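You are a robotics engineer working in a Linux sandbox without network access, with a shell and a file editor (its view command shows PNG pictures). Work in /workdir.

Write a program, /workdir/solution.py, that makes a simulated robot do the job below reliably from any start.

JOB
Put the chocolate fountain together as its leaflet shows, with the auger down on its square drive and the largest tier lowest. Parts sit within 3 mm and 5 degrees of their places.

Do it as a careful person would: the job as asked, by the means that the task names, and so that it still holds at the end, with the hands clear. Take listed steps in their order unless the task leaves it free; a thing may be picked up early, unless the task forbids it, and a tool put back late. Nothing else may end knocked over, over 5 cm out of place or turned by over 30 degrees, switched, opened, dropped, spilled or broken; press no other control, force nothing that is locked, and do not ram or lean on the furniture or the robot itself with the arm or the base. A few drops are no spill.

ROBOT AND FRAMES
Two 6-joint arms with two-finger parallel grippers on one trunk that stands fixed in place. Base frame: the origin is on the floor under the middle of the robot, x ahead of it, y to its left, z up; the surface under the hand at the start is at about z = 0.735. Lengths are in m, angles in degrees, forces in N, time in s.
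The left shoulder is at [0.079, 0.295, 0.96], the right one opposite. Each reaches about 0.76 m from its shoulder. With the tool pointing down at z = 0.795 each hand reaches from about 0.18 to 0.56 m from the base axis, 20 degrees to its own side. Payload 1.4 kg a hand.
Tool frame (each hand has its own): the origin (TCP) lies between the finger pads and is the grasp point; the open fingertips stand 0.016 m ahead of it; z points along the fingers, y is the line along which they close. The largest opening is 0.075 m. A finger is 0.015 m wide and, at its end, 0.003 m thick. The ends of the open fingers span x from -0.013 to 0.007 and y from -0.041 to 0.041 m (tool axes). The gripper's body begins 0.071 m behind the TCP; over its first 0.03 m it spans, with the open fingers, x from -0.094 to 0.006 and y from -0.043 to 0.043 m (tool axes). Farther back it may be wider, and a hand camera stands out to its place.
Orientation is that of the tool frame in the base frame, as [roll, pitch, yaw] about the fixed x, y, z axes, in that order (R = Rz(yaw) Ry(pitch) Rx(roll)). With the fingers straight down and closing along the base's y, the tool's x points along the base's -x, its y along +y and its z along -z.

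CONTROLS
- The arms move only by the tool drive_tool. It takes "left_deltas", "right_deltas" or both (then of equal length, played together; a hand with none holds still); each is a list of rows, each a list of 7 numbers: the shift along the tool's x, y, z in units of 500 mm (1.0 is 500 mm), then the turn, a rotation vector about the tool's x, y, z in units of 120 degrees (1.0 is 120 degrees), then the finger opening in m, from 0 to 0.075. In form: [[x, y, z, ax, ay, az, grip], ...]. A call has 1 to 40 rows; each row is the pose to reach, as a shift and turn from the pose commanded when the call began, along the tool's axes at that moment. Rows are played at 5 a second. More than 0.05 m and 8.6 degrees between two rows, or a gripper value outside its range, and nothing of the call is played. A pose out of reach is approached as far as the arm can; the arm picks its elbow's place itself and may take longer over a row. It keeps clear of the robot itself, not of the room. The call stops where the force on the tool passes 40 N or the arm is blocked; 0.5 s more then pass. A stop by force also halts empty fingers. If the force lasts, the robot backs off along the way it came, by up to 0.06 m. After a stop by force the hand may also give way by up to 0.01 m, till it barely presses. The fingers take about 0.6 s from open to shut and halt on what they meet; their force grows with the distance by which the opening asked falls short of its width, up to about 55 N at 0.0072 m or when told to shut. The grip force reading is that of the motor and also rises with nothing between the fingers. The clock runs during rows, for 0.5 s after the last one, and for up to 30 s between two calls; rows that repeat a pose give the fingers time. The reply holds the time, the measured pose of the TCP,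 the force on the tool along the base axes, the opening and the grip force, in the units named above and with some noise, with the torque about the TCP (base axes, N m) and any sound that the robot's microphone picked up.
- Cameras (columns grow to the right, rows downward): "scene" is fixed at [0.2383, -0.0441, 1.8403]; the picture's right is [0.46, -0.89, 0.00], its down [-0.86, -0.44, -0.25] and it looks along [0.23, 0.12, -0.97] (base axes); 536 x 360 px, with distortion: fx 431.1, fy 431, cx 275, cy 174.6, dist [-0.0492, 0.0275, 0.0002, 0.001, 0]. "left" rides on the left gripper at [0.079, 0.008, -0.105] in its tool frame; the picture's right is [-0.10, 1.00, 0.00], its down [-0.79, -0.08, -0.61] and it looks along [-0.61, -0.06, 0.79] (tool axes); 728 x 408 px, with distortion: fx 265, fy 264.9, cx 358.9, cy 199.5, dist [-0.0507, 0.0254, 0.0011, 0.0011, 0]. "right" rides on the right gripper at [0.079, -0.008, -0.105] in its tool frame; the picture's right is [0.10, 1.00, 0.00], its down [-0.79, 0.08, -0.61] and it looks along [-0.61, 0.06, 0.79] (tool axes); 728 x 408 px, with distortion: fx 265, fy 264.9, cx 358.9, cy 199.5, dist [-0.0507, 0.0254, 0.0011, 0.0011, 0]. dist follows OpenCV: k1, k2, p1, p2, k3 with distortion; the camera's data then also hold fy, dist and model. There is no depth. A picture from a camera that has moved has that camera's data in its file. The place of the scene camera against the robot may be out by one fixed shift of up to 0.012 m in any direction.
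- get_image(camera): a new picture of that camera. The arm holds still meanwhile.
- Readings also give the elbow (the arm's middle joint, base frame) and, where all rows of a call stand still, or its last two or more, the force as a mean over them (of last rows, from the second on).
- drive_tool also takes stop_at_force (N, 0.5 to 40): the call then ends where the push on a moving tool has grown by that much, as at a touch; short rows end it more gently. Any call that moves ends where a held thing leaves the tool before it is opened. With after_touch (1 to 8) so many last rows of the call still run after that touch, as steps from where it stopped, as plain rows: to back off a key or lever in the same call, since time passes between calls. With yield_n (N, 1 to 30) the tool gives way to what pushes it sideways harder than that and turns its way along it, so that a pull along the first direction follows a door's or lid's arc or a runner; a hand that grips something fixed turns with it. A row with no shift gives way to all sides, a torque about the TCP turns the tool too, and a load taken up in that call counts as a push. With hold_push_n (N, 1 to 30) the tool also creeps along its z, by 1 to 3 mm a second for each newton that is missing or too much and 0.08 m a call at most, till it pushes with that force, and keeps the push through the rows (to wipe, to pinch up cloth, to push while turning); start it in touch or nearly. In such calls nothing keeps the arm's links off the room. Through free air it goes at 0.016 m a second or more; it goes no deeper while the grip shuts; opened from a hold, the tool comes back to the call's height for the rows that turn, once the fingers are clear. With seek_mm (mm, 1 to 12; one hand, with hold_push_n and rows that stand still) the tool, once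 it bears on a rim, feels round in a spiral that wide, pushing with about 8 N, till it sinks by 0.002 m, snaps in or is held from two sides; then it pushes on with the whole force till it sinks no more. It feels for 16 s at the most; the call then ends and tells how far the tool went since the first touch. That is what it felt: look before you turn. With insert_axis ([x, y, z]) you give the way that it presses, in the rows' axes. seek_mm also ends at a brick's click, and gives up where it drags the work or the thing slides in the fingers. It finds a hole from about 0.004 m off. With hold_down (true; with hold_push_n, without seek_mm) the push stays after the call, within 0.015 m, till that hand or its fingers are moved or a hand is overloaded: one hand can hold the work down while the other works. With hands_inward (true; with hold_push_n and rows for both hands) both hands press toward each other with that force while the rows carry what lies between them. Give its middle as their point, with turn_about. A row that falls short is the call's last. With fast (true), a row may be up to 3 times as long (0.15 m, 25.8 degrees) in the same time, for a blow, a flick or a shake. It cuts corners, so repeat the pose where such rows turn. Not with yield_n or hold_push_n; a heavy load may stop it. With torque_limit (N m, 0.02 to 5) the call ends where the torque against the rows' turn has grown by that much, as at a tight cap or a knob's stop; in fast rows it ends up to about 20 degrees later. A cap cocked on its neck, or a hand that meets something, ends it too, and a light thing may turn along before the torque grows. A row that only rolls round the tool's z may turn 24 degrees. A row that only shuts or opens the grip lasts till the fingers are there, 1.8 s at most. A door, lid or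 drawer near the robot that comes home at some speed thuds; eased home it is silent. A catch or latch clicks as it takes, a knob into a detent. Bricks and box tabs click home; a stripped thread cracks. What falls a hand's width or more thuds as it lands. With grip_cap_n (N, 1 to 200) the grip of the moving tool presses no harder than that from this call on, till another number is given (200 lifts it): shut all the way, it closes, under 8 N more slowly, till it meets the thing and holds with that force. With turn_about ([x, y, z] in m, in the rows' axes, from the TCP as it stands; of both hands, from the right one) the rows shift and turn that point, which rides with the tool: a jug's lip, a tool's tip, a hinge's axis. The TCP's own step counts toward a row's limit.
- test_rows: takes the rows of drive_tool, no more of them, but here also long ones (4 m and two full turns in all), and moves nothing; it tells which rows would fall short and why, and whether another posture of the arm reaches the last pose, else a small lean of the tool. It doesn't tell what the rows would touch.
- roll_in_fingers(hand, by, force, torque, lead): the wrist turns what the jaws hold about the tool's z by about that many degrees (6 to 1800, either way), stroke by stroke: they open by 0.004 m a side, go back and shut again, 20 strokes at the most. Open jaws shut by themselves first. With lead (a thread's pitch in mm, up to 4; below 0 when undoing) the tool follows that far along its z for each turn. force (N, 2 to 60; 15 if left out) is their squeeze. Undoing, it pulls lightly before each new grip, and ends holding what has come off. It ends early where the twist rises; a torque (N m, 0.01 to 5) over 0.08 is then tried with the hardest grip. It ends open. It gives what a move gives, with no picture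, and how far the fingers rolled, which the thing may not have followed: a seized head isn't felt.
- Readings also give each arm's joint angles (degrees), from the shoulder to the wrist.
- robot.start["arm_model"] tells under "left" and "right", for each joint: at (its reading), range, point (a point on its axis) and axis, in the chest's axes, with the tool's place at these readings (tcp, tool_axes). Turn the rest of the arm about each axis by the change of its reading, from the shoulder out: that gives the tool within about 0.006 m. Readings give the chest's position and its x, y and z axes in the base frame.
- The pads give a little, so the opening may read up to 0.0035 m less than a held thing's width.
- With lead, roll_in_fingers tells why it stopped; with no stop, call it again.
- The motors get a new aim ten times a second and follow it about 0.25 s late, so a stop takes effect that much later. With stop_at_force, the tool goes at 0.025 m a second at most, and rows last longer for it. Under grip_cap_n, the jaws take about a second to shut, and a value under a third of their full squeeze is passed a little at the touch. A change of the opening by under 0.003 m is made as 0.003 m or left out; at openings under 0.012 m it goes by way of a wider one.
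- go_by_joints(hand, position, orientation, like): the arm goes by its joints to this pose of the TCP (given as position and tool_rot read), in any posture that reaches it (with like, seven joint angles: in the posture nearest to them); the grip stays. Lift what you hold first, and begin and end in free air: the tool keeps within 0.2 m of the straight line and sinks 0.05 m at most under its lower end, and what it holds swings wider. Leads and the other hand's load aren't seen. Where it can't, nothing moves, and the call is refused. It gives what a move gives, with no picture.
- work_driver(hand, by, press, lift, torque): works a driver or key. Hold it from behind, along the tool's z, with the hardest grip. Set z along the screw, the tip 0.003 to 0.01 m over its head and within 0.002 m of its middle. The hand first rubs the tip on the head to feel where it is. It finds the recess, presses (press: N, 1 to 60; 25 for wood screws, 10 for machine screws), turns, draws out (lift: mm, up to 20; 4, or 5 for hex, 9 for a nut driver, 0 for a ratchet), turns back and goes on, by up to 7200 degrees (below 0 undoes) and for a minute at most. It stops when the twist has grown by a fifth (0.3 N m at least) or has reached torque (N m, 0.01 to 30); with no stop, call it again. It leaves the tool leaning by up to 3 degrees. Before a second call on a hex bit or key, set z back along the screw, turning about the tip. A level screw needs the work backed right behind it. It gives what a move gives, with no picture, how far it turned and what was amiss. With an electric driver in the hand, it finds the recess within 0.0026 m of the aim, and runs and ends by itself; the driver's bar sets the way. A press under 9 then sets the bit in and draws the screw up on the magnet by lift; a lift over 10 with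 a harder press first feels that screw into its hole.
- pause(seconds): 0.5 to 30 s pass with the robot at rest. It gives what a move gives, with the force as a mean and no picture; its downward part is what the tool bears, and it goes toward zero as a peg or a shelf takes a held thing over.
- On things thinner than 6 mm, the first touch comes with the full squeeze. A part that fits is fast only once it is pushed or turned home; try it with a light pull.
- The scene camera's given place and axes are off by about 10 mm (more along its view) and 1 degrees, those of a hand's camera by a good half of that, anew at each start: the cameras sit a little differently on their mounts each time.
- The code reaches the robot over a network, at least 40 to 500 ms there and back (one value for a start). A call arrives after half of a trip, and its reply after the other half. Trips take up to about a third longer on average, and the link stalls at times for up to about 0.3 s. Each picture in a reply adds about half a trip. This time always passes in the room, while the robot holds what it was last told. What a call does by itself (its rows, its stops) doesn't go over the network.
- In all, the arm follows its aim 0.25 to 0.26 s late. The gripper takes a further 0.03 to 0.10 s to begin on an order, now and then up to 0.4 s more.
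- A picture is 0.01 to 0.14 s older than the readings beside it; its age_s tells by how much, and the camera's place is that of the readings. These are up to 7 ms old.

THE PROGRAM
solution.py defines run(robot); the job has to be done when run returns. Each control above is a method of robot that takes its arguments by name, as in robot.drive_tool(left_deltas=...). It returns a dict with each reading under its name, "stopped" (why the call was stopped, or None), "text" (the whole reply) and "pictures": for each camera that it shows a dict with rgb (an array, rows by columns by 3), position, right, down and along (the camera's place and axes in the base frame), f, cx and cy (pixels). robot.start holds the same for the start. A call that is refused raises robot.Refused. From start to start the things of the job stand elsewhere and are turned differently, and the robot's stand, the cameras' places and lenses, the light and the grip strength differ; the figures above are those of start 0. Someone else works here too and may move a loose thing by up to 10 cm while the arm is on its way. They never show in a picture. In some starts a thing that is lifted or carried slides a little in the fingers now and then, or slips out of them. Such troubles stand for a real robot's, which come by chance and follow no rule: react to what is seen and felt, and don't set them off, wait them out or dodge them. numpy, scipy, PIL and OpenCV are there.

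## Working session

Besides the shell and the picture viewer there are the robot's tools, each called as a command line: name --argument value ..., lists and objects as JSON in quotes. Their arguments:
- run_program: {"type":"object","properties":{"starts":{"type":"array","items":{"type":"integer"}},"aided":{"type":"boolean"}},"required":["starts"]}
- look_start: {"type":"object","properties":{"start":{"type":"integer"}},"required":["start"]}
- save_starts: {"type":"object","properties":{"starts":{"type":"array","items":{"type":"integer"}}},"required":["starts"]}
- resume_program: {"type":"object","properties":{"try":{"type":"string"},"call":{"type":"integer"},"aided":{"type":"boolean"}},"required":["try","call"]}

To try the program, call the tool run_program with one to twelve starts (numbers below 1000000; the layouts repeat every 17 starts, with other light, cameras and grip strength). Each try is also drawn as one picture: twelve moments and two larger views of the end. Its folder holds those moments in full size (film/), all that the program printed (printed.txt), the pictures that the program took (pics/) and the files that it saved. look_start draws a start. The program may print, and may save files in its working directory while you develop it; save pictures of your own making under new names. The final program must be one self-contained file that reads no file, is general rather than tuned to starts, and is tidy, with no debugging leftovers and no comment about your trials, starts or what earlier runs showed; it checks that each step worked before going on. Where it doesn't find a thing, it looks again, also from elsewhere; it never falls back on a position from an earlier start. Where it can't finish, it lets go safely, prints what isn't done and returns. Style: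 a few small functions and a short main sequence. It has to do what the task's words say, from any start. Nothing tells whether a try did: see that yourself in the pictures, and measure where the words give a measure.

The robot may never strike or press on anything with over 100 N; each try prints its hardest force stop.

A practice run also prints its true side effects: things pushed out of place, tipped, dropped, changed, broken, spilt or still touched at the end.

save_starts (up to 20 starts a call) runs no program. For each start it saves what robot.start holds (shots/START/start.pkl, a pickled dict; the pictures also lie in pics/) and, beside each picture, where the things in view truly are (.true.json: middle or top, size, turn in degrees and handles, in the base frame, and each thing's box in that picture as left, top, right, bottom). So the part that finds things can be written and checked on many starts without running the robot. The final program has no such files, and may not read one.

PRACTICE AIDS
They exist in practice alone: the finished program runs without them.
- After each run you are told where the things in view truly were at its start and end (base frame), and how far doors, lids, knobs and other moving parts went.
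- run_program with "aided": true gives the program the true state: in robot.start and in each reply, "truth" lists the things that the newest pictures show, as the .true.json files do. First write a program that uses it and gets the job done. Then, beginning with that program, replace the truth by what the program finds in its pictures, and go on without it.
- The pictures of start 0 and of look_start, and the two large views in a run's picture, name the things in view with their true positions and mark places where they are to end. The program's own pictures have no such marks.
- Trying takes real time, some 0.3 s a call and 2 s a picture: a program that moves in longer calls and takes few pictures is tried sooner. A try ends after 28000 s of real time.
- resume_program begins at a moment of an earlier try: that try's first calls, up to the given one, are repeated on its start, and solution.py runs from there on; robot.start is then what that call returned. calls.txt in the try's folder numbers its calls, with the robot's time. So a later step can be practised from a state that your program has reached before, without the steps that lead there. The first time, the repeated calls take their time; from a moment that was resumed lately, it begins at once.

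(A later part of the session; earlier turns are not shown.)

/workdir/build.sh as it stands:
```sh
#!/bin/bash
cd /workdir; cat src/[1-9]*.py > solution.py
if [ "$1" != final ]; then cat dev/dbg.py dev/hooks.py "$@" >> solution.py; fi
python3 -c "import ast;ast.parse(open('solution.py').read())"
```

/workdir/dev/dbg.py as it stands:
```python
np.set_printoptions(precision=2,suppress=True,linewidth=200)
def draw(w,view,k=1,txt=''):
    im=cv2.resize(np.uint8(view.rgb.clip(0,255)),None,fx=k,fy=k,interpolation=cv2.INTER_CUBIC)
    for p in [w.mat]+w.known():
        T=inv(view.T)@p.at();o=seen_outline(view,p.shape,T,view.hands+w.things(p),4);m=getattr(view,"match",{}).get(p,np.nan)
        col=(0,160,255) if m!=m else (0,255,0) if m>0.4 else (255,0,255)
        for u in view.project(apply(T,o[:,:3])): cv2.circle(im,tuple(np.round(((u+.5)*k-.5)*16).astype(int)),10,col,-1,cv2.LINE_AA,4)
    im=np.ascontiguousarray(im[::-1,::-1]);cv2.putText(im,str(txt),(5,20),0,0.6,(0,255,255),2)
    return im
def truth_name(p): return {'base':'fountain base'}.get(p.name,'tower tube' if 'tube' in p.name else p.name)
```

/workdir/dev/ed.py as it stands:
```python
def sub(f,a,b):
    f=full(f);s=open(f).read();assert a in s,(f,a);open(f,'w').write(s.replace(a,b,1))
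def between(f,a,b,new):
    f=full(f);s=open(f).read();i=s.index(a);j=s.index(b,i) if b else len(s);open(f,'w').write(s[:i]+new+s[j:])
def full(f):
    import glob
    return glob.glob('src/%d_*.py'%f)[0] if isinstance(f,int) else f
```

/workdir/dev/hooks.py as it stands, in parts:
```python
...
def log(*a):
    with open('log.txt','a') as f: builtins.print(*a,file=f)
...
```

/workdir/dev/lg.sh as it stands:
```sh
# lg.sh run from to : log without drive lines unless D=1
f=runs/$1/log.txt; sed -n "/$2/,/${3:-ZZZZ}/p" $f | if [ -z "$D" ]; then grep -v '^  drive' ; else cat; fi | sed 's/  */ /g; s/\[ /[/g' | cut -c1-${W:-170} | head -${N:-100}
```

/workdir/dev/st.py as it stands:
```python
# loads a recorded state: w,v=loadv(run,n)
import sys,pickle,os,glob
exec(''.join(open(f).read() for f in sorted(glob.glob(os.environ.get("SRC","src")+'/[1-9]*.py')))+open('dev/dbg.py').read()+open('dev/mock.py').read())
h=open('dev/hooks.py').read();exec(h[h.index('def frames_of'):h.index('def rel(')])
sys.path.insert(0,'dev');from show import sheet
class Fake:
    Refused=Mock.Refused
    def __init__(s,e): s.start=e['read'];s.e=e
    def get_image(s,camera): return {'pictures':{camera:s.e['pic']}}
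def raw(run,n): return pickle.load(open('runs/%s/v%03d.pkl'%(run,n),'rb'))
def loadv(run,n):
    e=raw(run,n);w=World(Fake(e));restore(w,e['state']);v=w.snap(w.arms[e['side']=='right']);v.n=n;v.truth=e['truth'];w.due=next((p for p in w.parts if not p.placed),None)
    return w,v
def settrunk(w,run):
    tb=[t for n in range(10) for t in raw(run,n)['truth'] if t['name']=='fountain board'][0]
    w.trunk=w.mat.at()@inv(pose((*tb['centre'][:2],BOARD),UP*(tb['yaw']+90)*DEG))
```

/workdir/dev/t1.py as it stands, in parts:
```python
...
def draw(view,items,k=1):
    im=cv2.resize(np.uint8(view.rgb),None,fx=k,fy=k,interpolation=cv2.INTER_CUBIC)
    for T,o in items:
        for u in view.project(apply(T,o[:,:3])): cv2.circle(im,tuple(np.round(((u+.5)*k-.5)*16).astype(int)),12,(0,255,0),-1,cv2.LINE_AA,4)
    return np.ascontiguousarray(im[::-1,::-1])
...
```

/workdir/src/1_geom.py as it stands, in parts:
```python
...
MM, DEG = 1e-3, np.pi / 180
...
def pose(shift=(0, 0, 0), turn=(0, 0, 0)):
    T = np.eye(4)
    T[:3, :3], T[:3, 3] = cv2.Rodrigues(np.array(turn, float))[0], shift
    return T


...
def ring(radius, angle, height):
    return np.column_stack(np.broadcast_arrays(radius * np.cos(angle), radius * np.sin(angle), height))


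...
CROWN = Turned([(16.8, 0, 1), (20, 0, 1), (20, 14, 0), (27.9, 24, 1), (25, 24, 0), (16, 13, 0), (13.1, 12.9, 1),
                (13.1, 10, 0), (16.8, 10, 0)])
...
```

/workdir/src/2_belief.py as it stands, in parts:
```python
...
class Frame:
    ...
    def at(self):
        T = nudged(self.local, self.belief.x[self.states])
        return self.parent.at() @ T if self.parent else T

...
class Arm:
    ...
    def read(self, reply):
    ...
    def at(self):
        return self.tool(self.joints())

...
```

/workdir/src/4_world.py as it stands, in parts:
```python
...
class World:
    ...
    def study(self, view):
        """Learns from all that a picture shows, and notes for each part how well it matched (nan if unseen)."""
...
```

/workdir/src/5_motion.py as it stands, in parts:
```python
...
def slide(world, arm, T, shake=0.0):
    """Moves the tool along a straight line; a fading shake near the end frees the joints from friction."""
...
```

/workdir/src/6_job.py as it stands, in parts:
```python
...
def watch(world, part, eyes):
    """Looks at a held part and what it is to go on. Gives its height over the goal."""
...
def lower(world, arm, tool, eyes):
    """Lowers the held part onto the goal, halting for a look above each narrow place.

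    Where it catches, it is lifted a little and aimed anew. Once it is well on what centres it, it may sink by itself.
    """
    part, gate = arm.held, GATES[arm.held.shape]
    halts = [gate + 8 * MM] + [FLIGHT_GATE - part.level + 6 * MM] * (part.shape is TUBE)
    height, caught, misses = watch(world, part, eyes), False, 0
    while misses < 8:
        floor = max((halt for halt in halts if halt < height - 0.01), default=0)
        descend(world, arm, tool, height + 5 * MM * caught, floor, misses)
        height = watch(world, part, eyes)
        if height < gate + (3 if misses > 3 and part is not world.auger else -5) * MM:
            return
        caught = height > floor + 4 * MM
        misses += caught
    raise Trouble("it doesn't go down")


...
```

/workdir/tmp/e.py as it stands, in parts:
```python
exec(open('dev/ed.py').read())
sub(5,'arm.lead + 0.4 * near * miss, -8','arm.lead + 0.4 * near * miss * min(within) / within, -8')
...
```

```bash
cd /workdir && D=1 N=125 W=190 bash dev/lg.sh 027_start158 "PICK crown" "LEAN truth" | sed 's/ L \[[^]]*\]//; s/ e \[[^]]*\]//'
```

```text
PICK crown c370 rt1364
PLAN crown c370 rt1366
 = plan ('right', 'tilts', [35, 35], 'q', [array([13., 18., 141., 20., 55., -86.]), array([23., 10., 95., 41., 85., -7.])], 'cost 1.9', '')
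 drive l t818/1372 [304 440 1062] F [1 0 1] g75.1/0 
 drive r t822/1376 [289 -188 835] F [0 1 2] g75.1/0 
 look 121 r c373 base:86 basi:67 larg:83 medi:52 smal:53 crow:82 mat:100 d [0.4 0.4 -0.2]
 drive r t826/1380 [289 -187 787] F [0 0 0] g75.1/0 
 look 122 r c375 base:84 basi:82 larg:72 crow:81 mat:100 d [-0.3 -0. 0.1]
 drive r t829/1384 [289 -186 774] F [1 0 0] g75.1/0 
 drive r t831/1388 [289 -186 773] e F [-1 -1 2] g53.4/58 
 look 123 r c378 base:80 basi:78 larg:69 crow:88 mat:99 d [-0.1 -0.2 -0. ] crown@[-154.8 -54.1 -222.3] t[-0.1 0.1] dh[0.1 0.3 -0.2 -0.1 -0.2]
 drive r t834/1397 [287 -188 832] F [-1 1 0] g53.4/58 T[278 -180 817]/0 
 look 124 r c380 base:94 basi:71 larg:74 medi:71 crow:81 mat:86 d [0. 0.2 0. ] crown@[-156.8 -55.1 -163.9] t[0.2 0.2] dh[0. -0. 0. -0. 0.]
CARRY right c380 rt1399
PLAN crown c380 rt1399
 = plan ('right', 'tilts', [35, 35], 'q', [array([12., 6., 136., 37., 55., -87.]), array([23., 10., 95., 41., 85., -7.])], 'cost 0.7', '')
 drive r t840/1406 [437 -130 1021] F [3 1 1] g53.4/58 crown@[0.6 -0.9 56.7] t[0.2 0.6] T[435 -125 1005]/1 
SET_DOWN right c381 rt1406
 drive l t844/1411 [354 17 1054] F [2 0 2] g75.1/0 T[435 -125 1005]/1 
 look 125 r c383 uppe:79 smal:86 crow:70 mat:100 d [-0.4 0.3 0.1] crown@[-1.1 -1.1 23.7] t[0.4 0.7] dh[0. -0.1 0.1 -0. 0. ]
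 look 126 l c384 medi:85 uppe:82 smal:85 crow:72 mat:99 d [-0.2 -0. -0.3] crown@[-0.9 -0.9 23.5] t[0.4 0.7] dh[-0. 0.1 -0.1 -0. -0. ]
DESCEND right c384 rt1415
 drive r t848/1419 [436 -130 1018] F [0 -1 -1] g53.4/58 crown@[-0.8 -0.8 22.1] t[0.5 0.3] T[434 -125 1004]/0 
 drive r t851/1422 [434 -130 1014] F [3 2 1] g53.4/58 crown@[-2.5 -0.8 18.5] t[0.3 0.2] T[433 -126 1000]/0 
 drive r t854/1425 [435 -129 1013] F [-1 0 0] g53.4/58 crown@[-1.1 -0.2 17.2] t[0.2 0.2] T[434 -125 999]/0 
 drive r t856/1428 [435 -129 1007] F [1 0 0] g53.4/58 crown@[-1.4 -0. 10.9] t[0.4 0.1] T[434 -125 992]/0 
 drive r t858/1437 [438 -131 1003] F [0 1 0] g53.4/58 crown@[1.8 -1.3 7.1] t[-0.1 -0.1] T[437 -125 989]/1 
 drive r t861/1454 [440 -131 1003] F [0 1 1] g53.4/58 crown@[3.7 -1.6 7.1] t[-0.5 -0.7] T[438 -125 989]/2 
 drive r t863/1476 [439 -131 1002] F [0 0 3] g53.4/58 crown@[3.3 -1.8 6.3] t[-0.5 -0.7] T[437 -125 988]/2 
 drive r t866/1497 [439 -131 1002] F [0 0 2] g53.4/58 crown@[2.6 -1.6 6.6] t[-0.8 -1. ] T[437 -125 989]/2 
 look 127 r c393 medi:82 smal:82 crow:59 mat:100 d [-0.3 1.2 0.6] crown@[2.3 -0.2 7.3] t[-0.9 -1.3] dh[-0.1 -0. 0.1 0. 0.2]
 look 128 l c394 medi:83 uppe:91 smal:87 crow:70 mat:99 d [0.2 0.2 -0.2] crown@[2.3 -0.2 7.3] t[-0.8 -1.3] dh[-0. -0. 0. -0.1 -0. ]
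DESCEND right c394 rt1508
 TRUTH tower tube (0.434, -0.125, 0.9) 2 0
 TRUTH medium tier (0.434, -0.125, 0.904) 2 0
 TRUTH tower tube (0.433, -0.126, 0.949) 2 0
 TRUTH small tier (0.433, -0.126, 0.953) 2 0
 drive r t870/1530 [433 -131 1005] F [-3 -1 -3] g53.4/58 crown@[-3.3 -1.5 9.6] t[0.7 0.1] T[432 -128 991]/3 
 TRUTH tower tube (0.435, -0.125, 0.849) 0 0
 TRUTH tower tube (0.435, -0.125, 0.899) 0 0
 TRUTH medium tier (0.435, -0.125, 0.903) 0 0
 TRUTH tower tube (0.434, -0.126, 0.95) 4 0
 TRUTH small tier (0.434, -0.126, 0.954) 4 0
 drive r t872/1543 [434 -130 1007] F [-1 -1 -1] g53.4/58 crown@[-3. -1.3 11.6] t[0.6 0.4] T[432 -128 992]/3 
 drive r t875/1555 [434 -131 1007] F [-2 0 -3] g53.4/58 crown@[-2.4 -1.5 10.8] t[0.9 0.4] T[433 -127 992]/3 
 drive r t877/1567 [435 -131 1007] F [0 0 0] g53.4/58 crown@[-1.8 -1.8 11.4] t[0.8 0.4] T[433 -127 992]/3 
 TRUTH tower tube (0.435, -0.125, 0.949) 1 0
 TRUTH small tier (0.436, -0.125, 0.953) 1 0
 drive r t880/1579 [436 -130 1005] F [-1 -1 -1] g53.4/58 crown@[-0.8 -0.4 9.2] t[0.7 0.4] T[434 -126 991]/3 
 TRUTH tower tube (0.437, -0.124, 0.899) 1 0
 TRUTH medium tier (0.437, -0.124, 0.903) 1 0
 TRUTH tower tube (0.438, -0.123, 0.949) 1 0
 TRUTH small tier (0.439, -0.123, 0.953) 1 0
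 drive r t882/1592 [440 -129 1004] F [0 0 1] g53.4/58 crown@[4. 0.8 8.2] t[-0.3 -0.1] T[438 -124 989]/2 
 TRUTH tower tube (0.436, -0.125, 0.849) 1 0
 drive r t885/1609 [441 -131 1004] F [0 0 2] g53.4/58 crown@[5.2 -1.1 8.1] t[-0.4 -0.5] T[439 -125 989]/2 
 drive r t887/1631 [440 -131 1003] F [0 0 2] g53.4/58 crown@[4.2 -1. 7.9] t[-0.6 -0.7] T[439 -125 989]/1 
 TRUTH tower tube (0.438, -0.125, 0.949) 1 0
 drive r t890/1653 [441 -132 1003] F [0 0 3] g53.4/58 crown@[4.5 -1.8 7.6] t[-0.7 -0.9] T[438 -126 989]/1 
 look 129 r c404 medi:69 smal:69 crow:70 mat:99 d [-0.9 1.1 0.6] crown@[0.3 -1.2 8.4] t[0.2 -1. ] dh[-0.1 -0.3 0.3 -0.8 0.3]
 look 130 l c405 medi:88 uppe:88 smal:89 crow:72 mat:99 d [0.1 0.1 -0.1] crown@[0.7 -0.7 7.8] t[0.2 -0.9] dh[-0. 0.1 -0.1 -0. -0.1]
DESCEND right c405 rt1667
 TRUTH tower tube (0.436, -0.125, 0.949) 2 0
 TRUTH small tier (0.437, -0.125, 0.953) 2 0
 drive r t894/1690 [437 -130 1006] F [-1 0 -1] g53.4/58 crown@[-2.6 -0.8 10. ] t[1.2 0.2] T[436 -127 991]/2 
 TRUTH tower tube (0.436, -0.125, 0.899) 0 0
 drive r t896/1702 [436 -130 1006] F [0 -1 -2] g53.4/57 crown@[-3.2 -0.5 10.2] t[1.2 0.4] T[436 -127 991]/2 
 drive r t899/1716 [437 -132 1007] F [3 1 1] g53.4/58 crown@[-2.1 -2.9 11.1] t[1.1 0.6] T[436 -128 992]/2 
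 drive r t901/1727 [437 -131 1007] F [1 0 0] g53.4/58 crown@[-2. -2.1 11.2] t[1.3 0.4] T[435 -127 992]/3 
 TRUTH tower tube (0.438, -0.125, 0.95) 3 0
 TRUTH small tier (0.439, -0.125, 0.953) 3 0
 drive r t904/1740 [440 -130 1005] F [-1 -1 -1] g53.4/58 crown@[0.6 -0.1 9.1] t[0.7 0.3] T[439 -126 990]/2 
 TRUTH tower tube (0.436, -0.125, 0.849) 0 0
 drive r t906/1756 [440 -128 1004] F [0 0 0] g53.4/57 crown@[1.4 1.2 8.7] t[0.2 -0.1] T[439 -124 990]/1 
 TRUTH tower tube (0.438, -0.125, 0.899) 1 0
 TRUTH auger (0.437, -0.125, 0.895) 1 -91.0
 TRUTH tower tube (0.44, -0.124, 0.949) 2 0
 drive r t909/1772 [442 -131 1004] F [0 -1 0] g53.4/59 crown@[2.8 -1.1 8.9] t[-0.1 -0.4] T[440 -125 989]/1 
 TRUTH medium tier (0.439, -0.125, 0.903) 2 0
 TRUTH large tier (0.436, -0.125, 0.853) 2 0
 TRUTH small tier (0.441, -0.125, 0.953) 2 0
 drive r t911/1790 [441 -131 1003] F [-2 0 -1] g53.4/58 crown@[2.4 -1.1 8. ] t[-0.2 -0.6] T[440 -126 989]/1 
 TRUTH tower tube (0.437, -0.125, 0.849) 2 0
 drive r t914/1810 [442 -133 1003] F [2 1 2] g53.4/58 crown@[3.4 -2.6 7.9] t[-0.4 -0.8] T[441 -126 989]/1 
 TRUTH tower tube (0.44, -0.126, 0.949) 2 0
 drive r t916/1832 [441 -132 1003] F [-1 0 1] g53.4/58 crown@[2.7 -2. 7.5] t[-0.4 -0.8] T[440 -127 989]/1 
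 drive r t919/1857 [441 -133 1003] F [-1 0 2] g53.4/58 crown@[2.9 -2.7 7.2] t[-0.6 -0.9] T[440 -126 989]/1 
 look 131 r c417 medi:65 smal:69 crow:77 mat:100 d [-0.4 1.4 0.8] crown@[-0.1 -1. 8.1] t[0.2 -0.9] dh[-0. -0.4 0.2 -0.8 0.2]
 look 132 l c418 medi:80 uppe:91 smal:87 crow:77 mat:99 d [0. 0. -0.1] crown@[0.1 -0.7 7.5] t[0.3 -0.8] dh[-0. 0.1 -0.1 -0.1 -0.1]
DESCEND right c418 rt1872
 TRUTH tower tube (0.436, -0.125, 0.849) 0 0
 TRUTH tower tube (0.437, -0.125, 0.899) 0 0
 TRUTH auger (0.435, -0.125, 0.895) 0 -90.0
 TRUTH medium tier (0.437, -0.125, 0.903) 0 0
 TRUTH large tier (0.436, -0.125, 0.853) 0 0
 TRUTH tower tube (0.436, -0.125, 0.949) 0 0
 TRUTH small tier (0.437, -0.125, 0.953) 0 0
 drive r t923/1895 [441 -131 1009] F [2 2 0] g53.4/57 crown@[0.2 -0.9 13.7] t[0.9 0.1] T[441 -127 994]/1 
 drive r t925/1899 [444 -129 1006] F [0 0 0] g53.4/58 crown@[2.8 1. 10.5] t[0.4 0. ] T[443 -126 991]/1 
 drive r t928/1907 [444 -129 1006] F [-1 1 0] g53.4/57 crown@[3. 1.5 10.4] t[-0.1 -0.1] T[444 -126 991]/0 
 drive r t930/1917 [443 -129 1006] F [0 0 2] g53.4/58 crown@[2.8 1.6 10.4] t[-0.4 -0.2] T[444 -126 991]/0 
 drive r t933/1927 [444 -132 1005] F [1 0 2] g53.4/58 crown@[3.7 -1.3 9.7] t[-0.3 -0.4] T[444 -127 991]/0 
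 drive r t935/1938 [444 -132 1005] F [0 0 2] g53.4/58 crown@[3.8 -1.9 10.1] t[-0.6 -0.5] T[443 -127 991]/1 
 drive r t938/1948 [444 -133 1005] F [0 1 2] g53.4/58 crown@[3.6 -2.5 9.9] t[-0.5 -0.6] T[444 -127 991]/1 
 look 133 r c426 medi:41 smal:80 crow:77 mat:97 d [0.3 0.1 0.7] crown@[7.2 -1.5 10.6] t[-0.2 -0.6] dh[-0. -0.1 0.1 -0.3 0.1]
 look 134 l c427 medi:81 uppe:77 smal:68 crow:72 mat:99 d [0. 0. 0.] crown@[7.2 -1.5 10.4] t[-0.3 -0.6] dh[-0. 0.1 -0. -0. -0. ]
DESCEND right c427 rt1954
 drive r t942/1963 [441 -130 1011] F [0 0 -2] g53.4/58 crown@[2.9 -0.8 15.3] t[0.4 -0.1] T[440 -129 996]/1 
 drive r t944/1967 [440 -130 1012] F [1 0 0] g53.4/57 crown@[1.8 -0.7 16.9] t[0.5 -0. ] T[439 -128 997]/1 
 drive r t947/1970 [438 -130 1011] F [1 0 0] g53.4/57 crown@[0.4 -0.7 16.1] t[0.7 0.1] T[438 -129 997]/1 
 drive r t949/1973 [438 -130 1007] F [-1 -1 0] g53.4/58 crown@[0.3 -0.2 11.9] t[0.6 0.2] T[438 -129 993]/1 
 drive r t952/1980 [438 -131 1005] F [-1 0 0] g53.4/58 crown@[0.1 -1.1 10.1] t[0.3 0.1] T[437 -129 991]/0 
 drive r t954/1991 [442 -132 1006] F [0 1 4] g53.4/58 crown@[4.4 -2.6 10.7] t[-0.5 -0.5] T[441 -129 991]/1 
 drive r t956/2002 [440 -132 1005] F [-1 -1 2] g53.4/58 crown@[2.9 -2.5 9.8] t[-0.4 -0.4] T[440 -130 991]/1 
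 drive r t959/2013 [441 -133 1005] F [-1 0 2] g53.4/57 crown@[3.9 -2.6 10.2] t[-0.5 -0.7] T[440 -130 991]/1 
 look 135 r c436 medi:74 smal:81 crow:74 mat:99 d [-0. -1.2 -0.2] crown@[3.9 -3.9 10. ] t[-0.4 -0.7] dh[-0. -0.1 0.1 -0. 0.1]
 look 136 l c437 medi:84 uppe:87 smal:81 crow:59 mat:99 d [0. 0.1 -0.1] crown@[3.8 -4. 10.1] t[-0.4 -0.7] dh[0. 0. 0. 0. -0.]
 TRUTH crown (0.456, -0.158, 0.973) 74 0
 drive r t962/2028 [439 -134 1004] e F [1 0 1] g75.1/0 
 look 137 r c439 medi:65 uppe:40 smal:74 crow:37 mat:100 d [0.2 -0.2 0. ]
 TRUTH crown (0.498, -0.259, 0.759) 0 0
 drive r t966/2052 [440 -134 1085] F [1 0 0] g75.1/0 NOTE heard: thud, thud
 look 138 r c441 crow:41 mat:100 d [0.3 -0.3 -0.1]
 look 139 l c442 medi:85 smal:78 crow:82 mat:99 d [1.3 0.8 -0.7]
 drive l t970/2057 [342 -34 896] F [1 0 0] g75.1/0 
```

```bash
cd /workdir && python3 - <<'E'
exec(open('dev/ed.py').read())
sub(6,'''        if height < gate + (3 if misses > 3 and part is not world.auger else -5) * MM:
''','''        cocked = misses > 3 and part is not world.auger and norm((part.at() - world.goal.at())[:2, 3]) < 3 * MM
        if height < gate + (3 if cocked else -5) * MM:
''')
E
cat > dev/push.py <<'E'
PUSH=dict(on=True,a=np.random.default_rng().uniform(0,7))
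_lower=lower
def lower(w,arm,tool,eyes):
    _lower(w,arm,tool,eyes)
    if arm.held.shape is CROWN and w.goal.parent and PUSH['on']:
        PUSH['on']=False;log('PUSH',PUSH['a']/DEG)
        slide(w,arm,pose(ring(4.5*MM,PUSH['a'],0)[0])@arm.at(),shake=0.8);watch(w,arm.held,eyes)
E
./build.sh dev/push.py && rm -rf bak/src028 && cp -r src bak/src028
```

```text
(no output)
```

run_program --starts '[163,164,165,166,167,168,170,173]' --aided true

```text
start 163: the program ran to its end; ended at 807 s after 403 calls; force stops 0; side effects: none; picture: runs/028_start163/film.png
truly, at the start (base frame, m): fountain base middle [0.483, -0.025, 0.787], turned -89.0 degrees; tower tube middle [0.272, 0.401, 0.756], turned -172.0 degrees; basin middle [0.435, 0.295, 0.763], turned 74.0 degrees; tower tube middle [0.338, 0.081, 0.777], turned -89.0 degrees; auger middle [0.512, 0.1, 0.833], turned -89.0 degrees; medium tier middle [0.375, -0.196, 0.763], turned -89.0 degrees; large tier middle [0.502, -0.362, 0.763], turned 128.0 degrees; tower tube middle [0.438, 0.101, 0.777], turned -149.0 degrees; crown middle [0.296, -0.002, 0.759], turned -74.0 degrees; small tier middle [0.536, -0.17, 0.763], turned 141.0 degrees; fountain board middle [0.423, -0.026, 0.753], turned -89.0 degrees
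truly, at the end (base frame, m): fountain base middle [0.483, -0.025, 0.787], turned -89.0 degrees; tower tube middle [0.483, -0.025, 0.849], turned 122.0 degrees; basin middle [0.483, -0.025, 0.813], turned 14.0 degrees; tower tube middle [0.482, -0.024, 0.899], turned -116.0 degrees; medium tier middle [0.483, -0.024, 0.903], turned -80.0 degrees; large tier middle [0.483, -0.025, 0.853], turned 134.0 degrees; tower tube middle [0.483, -0.023, 0.949], turned -149.0 degrees; crown middle [0.483, -0.023, 0.981], turned -134.0 degrees; small tier middle [0.482, -0.024, 0.953], turned 151.0 degrees
The fountain is complete.

start 164: the program ran to its end; ended at 711 s after 393 calls; force stops 0; side effects: none; picture: runs/028_start164/film.png
truly, at the start (base frame, m): fountain base middle [0.435, 0.025, 0.787], turned -90.0 degrees; tower tube middle [0.365, 0.244, 0.777], turned -118.0 degrees; basin middle [0.415, 0.415, 0.761], turned -5.0 degrees; tower tube middle [0.281, 0.098, 0.777], turned 112.0 degrees; auger middle [0.465, 0.15, 0.833], turned -90.0 degrees; medium tier middle [0.476, -0.279, 0.763], turned 103.0 degrees; large tier middle [0.328, -0.333, 0.763], turned 169.0 degrees; tower tube middle [0.289, 0.279, 0.777], turned 84.0 degrees; crown middle [0.411, -0.119, 0.759], turned 14.0 degrees; small tier middle [0.265, -0.033, 0.763], turned -164.0 degrees; fountain board middle [0.375, 0.025, 0.753], turned -90.0 degrees; fountain leaflet middle [0.673, 0.019, 0.868], turned -92.0 degrees
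truly, at the end (base frame, m): fountain base middle [0.435, 0.025, 0.787], turned -90.0 degrees; tower tube middle [0.434, 0.026, 0.949], turned -131.0 degrees; basin middle [0.435, 0.026, 0.813], turned -84.0 degrees; tower tube middle [0.434, 0.026, 0.849], turned 131.0 degrees; auger middle [0.435, 0.025, 0.895], turned -89.0 degrees; medium tier middle [0.434, 0.026, 0.903], turned 153.0 degrees; large tier middle [0.435, 0.026, 0.853], turned 157.0 degrees; tower tube middle [0.435, 0.026, 0.899], turned 111.0 degrees; crown middle [0.434, 0.025, 0.981], turned 33.0 degrees; small tier middle [0.434, 0.025, 0.953], turned -116.0 degrees
The fountain is complete.

start 165: the program ran to its end; ended at 904 s after 440 calls; force stops 0; side effects: none; picture: runs/028_start165/film.png
truly, at the start (base frame, m): fountain base middle [0.432, 0.044, 0.787], turned -89.0 degrees; tower tube middle [0.269, 0.38, 0.777], turned -56.0 degrees; basin middle [0.434, 0.382, 0.763], turned -108.0 degrees; tower tube middle [0.259, 0.128, 0.777], turned -154.0 degrees; auger middle [0.46, 0.169, 0.833], turned -89.0 degrees; medium tier middle [0.31, -0.136, 0.763], turned -145.0 degrees; large tier middle [0.462, -0.313, 0.763], turned 111.0 degrees; tower tube middle [0.422, -0.087, 0.777], turned -133.0 degrees; crown middle [0.3, 0.005, 0.759], turned -53.0 degrees; small tier middle [0.289, -0.289, 0.763], turned 17.0 degrees; fountain board middle [0.372, 0.043, 0.753], turned -89.0 degrees; fountain leaflet middle [0.684, 0.049, 0.868], turned -87.0 degrees
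truly, at the end (base frame, m): fountain base middle [0.432, 0.044, 0.787], turned -89.0 degrees; tower tube middle [0.433, 0.045, 0.949], turned 178.0 degrees; basin middle [0.432, 0.044, 0.813], turned 172.0 degrees; tower tube middle [0.432, 0.044, 0.899], turned -90.0 degrees; auger middle [0.432, 0.044, 0.895], turned -89.0 degrees; medium tier middle [0.433, 0.044, 0.903], turned -102.0 degrees; large tier middle [0.432, 0.044, 0.853], turned 111.0 degrees; tower tube middle [0.432, 0.044, 0.849], turned -154.0 degrees; crown middle [0.433, 0.045, 0.981], turned -78.0 degrees; small tier middle [0.433, 0.045, 0.953], turned 131.0 degrees
small tier: it slipped out of the fingers
The fountain is complete.

start 166: the program ran to its end; ended at 958 s after 435 calls; force stops 0; side effects: none; picture: runs/028_start166/film.png
truly, at the start (base frame, m): fountain base middle [0.431, -0.008, 0.787], turned -90.0 degrees; tower tube middle [0.241, 0.019, 0.777], turned -55.0 degrees; basin middle [0.441, 0.349, 0.763], turned 9.0 degrees; tower tube middle [0.411, 0.139, 0.777], turned 75.0 degrees; auger middle [0.462, 0.116, 0.833], turned -90.0 degrees; medium tier middle [0.283, -0.217, 0.763], turned 64.0 degrees; large tier middle [0.461, -0.363, 0.763], turned -81.0 degrees; tower tube middle [0.271, 0.109, 0.777], turned 151.0 degrees; crown middle [0.293, -0.065, 0.759], turned 161.0 degrees; small tier middle [0.253, -0.397, 0.761], turned -8.0 degrees; fountain board middle [0.371, -0.008, 0.753], turned -90.0 degrees; fountain leaflet middle [0.663, 0.001, 0.868], turned -87.0 degrees
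truly, at the end (base frame, m): fountain base middle [0.431, -0.008, 0.787], turned -90.0 degrees; basin middle [0.431, -0.008, 0.813], turned -61.0 degrees; tower tube middle [0.431, -0.008, 0.949], turned 53.0 degrees; medium tier middle [0.431, -0.008, 0.903], turned 22.0 degrees; large tier middle [0.432, -0.008, 0.853], turned -87.0 degrees; tower tube middle [0.431, -0.008, 0.899], turned -147.0 degrees; crown middle [0.432, -0.008, 0.981], turned 112.0 degrees; small tier middle [0.432, -0.008, 0.953], turned 145.0 degrees
small tier: it slipped out of the fingers
The fountain is complete.

start 167: the program ran to its end; ended at 733 s after 395 calls; force stops 0; side effects: none; picture: runs/028_start167/film.png
truly, at the start (base frame, m): fountain base middle [0.384, 0.014, 0.787], turned -90.0 degrees; tower tube middle [0.251, 0.391, 0.777], turned 165.0 degrees; basin middle [0.443, 0.342, 0.763], turned -177.0 degrees; tower tube middle [0.263, 0.012, 0.777], turned -116.0 degrees; auger middle [0.414, 0.139, 0.833], turned -90.0 degrees; medium tier middle [0.234, -0.161, 0.763], turned -27.0 degrees; large tier middle [0.476, -0.281, 0.763], turned -94.0 degrees; tower tube middle [0.202, 0.132, 0.777], turned 65.0 degrees; crown middle [0.418, -0.126, 0.759], turned -90.0 degrees; small tier middle [0.26, -0.356, 0.763], turned 124.0 degrees; fountain board middle [0.324, 0.015, 0.753], turned -90.0 degrees; fountain leaflet middle [0.644, 0.065, 0.868], turned -90.0 degrees
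truly, at the end (base frame, m): fountain base middle [0.384, 0.014, 0.787], turned -90.0 degrees; tower tube middle [0.384, 0.016, 0.949], turned 16.0 degrees; basin middle [0.384, 0.015, 0.813], turned 113.0 degrees; medium tier middle [0.384, 0.016, 0.903], turned -87.0 degrees; large tier middle [0.384, 0.014, 0.853], turned -94.0 degrees; tower tube middle [0.384, 0.016, 0.899], turned 5.0 degrees; crown middle [0.385, 0.016, 0.981], turned -74.0 degrees; small tier middle [0.384, 0.016, 0.953], turned -98.0 degrees
The fountain is complete.

start 168: the program ran to its end; ended at 798 s after 399 calls; force stops 0; side effects: none; picture: runs/028_start168/film.png
truly, at the start (base frame, m): fountain base middle [0.485, -0.025, 0.787], turned -90.0 degrees; tower tube middle [0.46, 0.093, 0.777], turned -46.0 degrees; basin middle [0.552, 0.301, 0.763], turned -93.0 degrees; tower tube middle [0.288, 0.035, 0.777], turned 69.0 degrees; auger middle [0.515, 0.1, 0.833], turned -90.0 degrees; medium tier middle [0.333, -0.248, 0.763], turned 127.0 degrees; large tier middle [0.563, -0.34, 0.763], turned 91.0 degrees; tower tube middle [0.296, 0.182, 0.777], turned -126.0 degrees; crown middle [0.49, -0.177, 0.759], turned -79.0 degrees; small tier middle [0.352, -0.081, 0.763], turned -92.0 degrees; fountain board middle [0.425, -0.025, 0.753], turned -90.0 degrees; fountain leaflet middle [0.717, -0.04, 0.868], turned -88.0 degrees
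truly, at the end (base frame, m): fountain base middle [0.485, -0.025, 0.787], turned -90.0 degrees; tower tube middle [0.486, -0.025, 0.949], turned -36.0 degrees; basin middle [0.484, -0.025, 0.813], turned -153.0 degrees; tower tube middle [0.485, -0.025, 0.849], turned 42.0 degrees; medium tier middle [0.485, -0.025, 0.903], turned 86.0 degrees; large tier middle [0.485, -0.024, 0.853], turned 83.0 degrees; tower tube middle [0.485, -0.025, 0.899], turned -76.0 degrees; crown middle [0.486, -0.024, 0.981], turned -69.0 degrees; small tier middle [0.486, -0.024, 0.953], turned -99.0 degrees
The fountain is complete.

start 170: the program ran to its end; ended at 922 s after 395 calls; force stops 0; side effects: none; picture: runs/028_start170/film.png
truly, at the start (base frame, m): fountain base middle [0.53, 0.081, 0.787], turned -91.0 degrees; tower tube middle [0.489, 0.283, 0.777], turned -163.0 degrees; basin middle [0.571, 0.432, 0.763], turned 11.0 degrees; tower tube middle [0.564, 0.289, 0.777], turned 94.0 degrees; auger middle [0.562, 0.205, 0.833], turned -91.0 degrees; medium tier middle [0.363, 0.029, 0.763], turned 93.0 degrees; large tier middle [0.563, -0.281, 0.763], turned 157.0 degrees; tower tube middle [0.416, 0.204, 0.777], turned -156.0 degrees; crown middle [0.399, -0.199, 0.759], turned -15.0 degrees; small tier middle [0.374, -0.295, 0.763], turned 19.0 degrees; fountain board middle [0.47, 0.082, 0.753], turned -91.0 degrees
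truly, at the end (base frame, m): fountain base middle [0.53, 0.081, 0.787], turned -91.0 degrees; tower tube middle [0.53, 0.081, 0.899], turned 178.0 degrees; basin middle [0.529, 0.081, 0.813], turned -69.0 degrees; tower tube middle [0.529, 0.081, 0.849], turned 62.0 degrees; medium tier middle [0.53, 0.081, 0.903], turned 118.0 degrees; large tier middle [0.529, 0.081, 0.853], turned 162.0 degrees; tower tube middle [0.53, 0.081, 0.949], turned -161.0 degrees; crown middle [0.53, 0.081, 0.981], turned 35.0 degrees; small tier middle [0.53, 0.082, 0.953], turned 18.0 degrees
basin: no clear way was found
basin: no clear way was found
The fountain is complete.

start 173: the program ran to its end; ended at 965 s after 467 calls; force stops 0; side effects: none; picture: runs/028_start173/film.png
truly, at the start (base frame, m): fountain base middle [0.385, 0.025, 0.787], turned -90.0 degrees; tower tube middle [0.428, 0.211, 0.777], turned -169.0 degrees; basin middle [0.435, 0.369, 0.763], turned 135.0 degrees; tower tube middle [0.261, 0.471, 0.755], turned -12.0 degrees; auger middle [0.415, 0.15, 0.833], turned -90.0 degrees; medium tier middle [0.275, -0.145, 0.763], turned -90.0 degrees; large tier middle [0.435, -0.274, 0.763], turned 89.0 degrees; tower tube middle [0.347, 0.144, 0.777], turned 56.0 degrees; crown middle [0.255, 0.032, 0.759], turned -128.0 degrees; small tier middle [0.253, -0.295, 0.763], turned -54.0 degrees; fountain board middle [0.325, 0.025, 0.753], turned -90.0 degrees; fountain leaflet middle [0.641, -0.033, 0.868], turned -83.0 degrees
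truly, at the end (base frame, m): fountain base middle [0.385, 0.025, 0.787], turned -90.0 degrees; tower tube middle [0.385, 0.026, 0.899], turned -170.0 degrees; basin middle [0.385, 0.026, 0.813], turned 65.0 degrees; tower tube middle [0.386, 0.026, 0.949], turned -123.0 degrees; auger middle [0.385, 0.025, 0.895], turned -90.0 degrees; medium tier middle [0.386, 0.026, 0.903], turned -147.0 degrees; large tier middle [0.386, 0.025, 0.853], turned 115.0 degrees; crown middle [0.386, 0.026, 0.981], turned -48.0 degrees; small tier middle [0.385, 0.025, 0.953], turned -5.0 degrees
upper tube: it is no longer where it was
The fountain is complete.
```

```bash
cd /workdir && cp bak/final021.py solution.py; for d in $(ls -d runs/* | tail -8); do echo $d; grep "LEAN after\|LEAN truth\|PICK crown\|PUSH" $d/log.txt | cut -c1-120; done
```

```text
runs/028_start163
PICK crown c367 rt1359
PUSH 73.02896755327478
LEAN after  basi[-0.3,-0.4] larg[-0.5,-1.2] medi[-0.5,-0.1] smal[-0.9,0.1] crow[-1.2,-0.4]
LEAN truth  basi[0 0] larg[0 0] medi[0 1] smal[-1  1] crow[0 2]
runs/028_start164
PICK crown c353 rt1193
PUSH 323.9369510520807
LEAN after  basi[0.2,0.0] larg[0.2,0.3] medi[0.0,-0.4] smal[-0.3,-0.3] crow[0.5,-0.1]
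LEAN truth  basi[0 1] larg[0 1] medi[-1  1] smal[-1  0] crow[-1  0]
runs/028_start165
PICK crown c395 rt1425
PUSH 174.61107423698104
LEAN after  basi[0.1,0.3] larg[-0.2,0.3] medi[0.6,-0.6] smal[1.3,0.8] crow[1.0,1.0]
LEAN truth  basi[0 0] larg[0 0] medi[1 0] smal[1 1] crow[1 1]
runs/028_start166
PICK crown c396 rt1544
PUSH 281.6632603751691
LEAN after  basi[0.1,-0.3] larg[0.7,0.3] medi[-0.8,-0.7] smal[0.4,0.0] crow[0.6,-0.8]
LEAN truth  basi[0 0] larg[1 0] medi[0 0] smal[1 0] crow[1 0]
runs/028_start167
PICK crown c358 rt1232
PUSH 29.39651355651919
LEAN after  basi[-0.1,-0.0] larg[0.5,-0.6] medi[-0.0,0.2] smal[0.2,0.2] crow[-0.3,0.4]
LEAN truth  basi[0 1] larg[0 0] medi[0 2] smal[0 2] crow[1 2]
runs/028_start168
PICK crown c356 rt1298
PUSH 140.98394071240702
LEAN after  basi[-0.6,0.2] larg[0.0,0.2] medi[0.1,-0.8] smal[0.4,0.8] crow[0.4,0.7]
LEAN truth  basi[-1  0] larg[0 1] medi[0 0] smal[1 1] crow[1 1]
runs/028_start170
PICK crown c357 rt1437
PUSH 180.44047166765353
LEAN after  basi[-0.5,-0.1] larg[-0.5,0.3] medi[-0.7,-0.7] smal[0.5,0.5] crow[0.2,-0.1]
LEAN truth  basi[-1  0] larg[-1  0] medi[0 0] smal[0 1] crow[0 0]
runs/028_start173
PICK crown c22 rt122
PICK crown c432 rt1537
PUSH 27.64690532660881
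LEAN after  basi[0.8,0.4] larg[1.7,-0.0] medi[1.1,0.3] smal[0.9,-0.4] crow[1.3,0.9]
LEAN truth  basi[0 1] larg[1 0] medi[1 1] smal[0 0] crow[1 1]
```

```bash
cd /workdir && export OMP_NUM_THREADS=1 OPENBLAS_NUM_THREADS=1; for s in 163 167; do D=1 N=30 W=170 bash dev/lg.sh 028_start$s "^PUSH" "LEAN truth" | sed 's/ L \[[^]]*\]//'; done; cat > tmp/i.py <<'E'
exec(open('dev/st.py').read())
ims=[]
for run in ('028_start163','028_start167'):
    N=len(glob.glob('runs/%s/v*.pkl'%run))
    for n in (N-2,N-1):
        w,v=loadv(run,n);w.study(v);ims.append(draw(w,v,2.5,n)[:,610:1210])
cv2.imwrite('tmp/a.png',np.hstack(ims)[:,:,::-1])
E
python3 tmp/i.py
```

```text
PUSH 73.02896755327478
 TRUTH tower tube (0.483, -0.023, 0.949) 0 0
 drive r t786/1456 [464 -29 998] e [-0.9 -1.9 1.5] F [0 0 0] g53.5/59 crown@[0.3 3. 3. ] t[0.4 -0.1] T[483 -23 983]/1 
 look 129 r c391 medi:87 smal:54 crow:75 mat:99 d [0.5 -1.1 -0.4] crown@[0.8 1.8 2.6] t[0.5 -0.1] dh[-0. -0.1 0. -0.1 0.1]
 look 130 l c392 medi:83 smal:76 crow:54 mat:99 d [-0. -0.1 0. ] crown@[0.7 1.9 2.6] t[0.5 -0.1] dh[-0. -0. -0. 0. 0.]
 TRUTH crown (0.483, -0.023, 0.981) 0 0
 drive r t789/1471 [465 -29 998] e F [1 0 0] g74.9/0 
 look 131 r c394 medi:89 smal:76 crow:55 mat:99 d [0.1 -0.3 -0.1]
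 drive r t792/1475 [428 -50 1060] e [0.8 3. -5. ] F [0 0 -1] g74.9/0 
 look 132 r c396 medi:80 smal:79 crow:66 mat:99 d [0. -0.4 0. ]
 look 133 l c397 medi:83 smal:72 crow:71 mat:98 d [0. -0. 0.]
 drive l t796/1480 [375 66 893] e [1.8 -0.8 1.6] F [0 0 0] g74.6/0 
 look 134 l c399 base:79 basi:60 lowe:90 larg:84 midd:93 medi:67 smal:74 mat:80 d [0.2 0.6 -0.3]
 drive r t799/1484 [370 -122 898] e [1.1 -0. 3.1] F [-1 0 1] g74.9/0 
 look 135 r c401 base:82 basi:64 larg:70 midd:77 medi:61 smal:68 crow:46 mat:99 d [-0.5 0.7 -0.1]
LEAN before basi[-0.2,-0.2] larg[-0.2,-0.6] medi[-0.6,0.2] smal[-1.4,-0.5] crow[-1.6,-0.0]
LEAN after basi[-0.3,-0.4] larg[-0.5,-1.2] medi[-0.5,-0.1] smal[-0.9,0.1] crow[-1.2,-0.4]
LEAN truth basi[0 0] larg[0 0] medi[0 1] smal[-1 1] crow[0 2]
PUSH 29.39651355651919
 TRUTH tower tube (0.385, 0.017, 0.949) 1 0
 TRUTH tower tube (0.384, 0.015, 0.849) 0 0
 TRUTH medium tier (0.385, 0.016, 0.903) 1 0
 TRUTH tower tube (0.384, 0.016, 0.899) 1 0
 TRUTH small tier (0.385, 0.016, 0.953) 1 0
 drive r t715/1311 [381 18 995] e [-1.6 -0.9 0.3] F [-1 -1 0] g54.4/52 crown@[3.3 2.7 0.7] t[-0.2 -0.2] T[386 18 982]/1 
 look 129 r c383 medi:51 uppe:86 smal:76 crow:88 mat:100 d [-0.9 -0. 0.4] crown@[0.4 0.6 1.1] t[0.1 -0.1] dh[-0.1 -0. 0. -0. 0.1]
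 look 130 l c384 medi:96 smal:88 crow:63 mat:100 d [0.1 0.1 -0. ] crown@[0.8 1.4 0.7] t[0.1 -0.1] dh[0.1 0.1 -0. 0. 0. ]
 TRUTH crown (0.385, 0.016, 0.981) 0 0
 drive r t717/1320 [381 18 995] e F [-1 -1 0] g75.0/0 
 look 131 r c386 medi:82 uppe:81 smal:85 crow:77 mat:99 d [0.6 0.3 0.6]
 drive r t720/1323 [346 -38 1037] e [2.2 1.4 0.3] F [1 0 0] g75.0/0 
 look 132 r c388 medi:87 uppe:95 smal:93 crow:79 mat:100 d [-0.6 0.6 0.1]
 look 133 l c389 medi:86 smal:89 crow:68 mat:100 d [0.2 0.2 0. ]
 drive l t723/1328 [293 106 923] e [1.4 -0.5 0.3] F [-1 1 -1] g75.0/0 
 look 134 l c391 base:69 basi:83 larg:79 midd:98 medi:83 uppe:91 smal:91 crow:97 mat:99 d [-0.3 -0.2 -0.1]
 drive r t726/1331 [297 -63 924] e [2.4 0.1 -0.9] F [-1 -2 -1] g75.0/0 
 look 135 r c393 base:93 basi:81 larg:84 midd:87 medi:81 uppe:87 smal:91 crow:97 mat:99 d [0.5 -0.2 -0.2]
LEAN before basi[0.2,0.2] larg[0.9,-0.4] medi[-0.2,-0.2] smal[-0.2,-0.1] crow[-0.6,-0.3]
LEAN after basi[-0.1,-0.0] larg[0.5,-0.6] medi[-0.0,0.2] smal[0.2,0.2] crow[-0.3,0.4]
LEAN truth basi[0 1] larg[0 0] medi[0 2] smal[0 2] crow[1 2]
```

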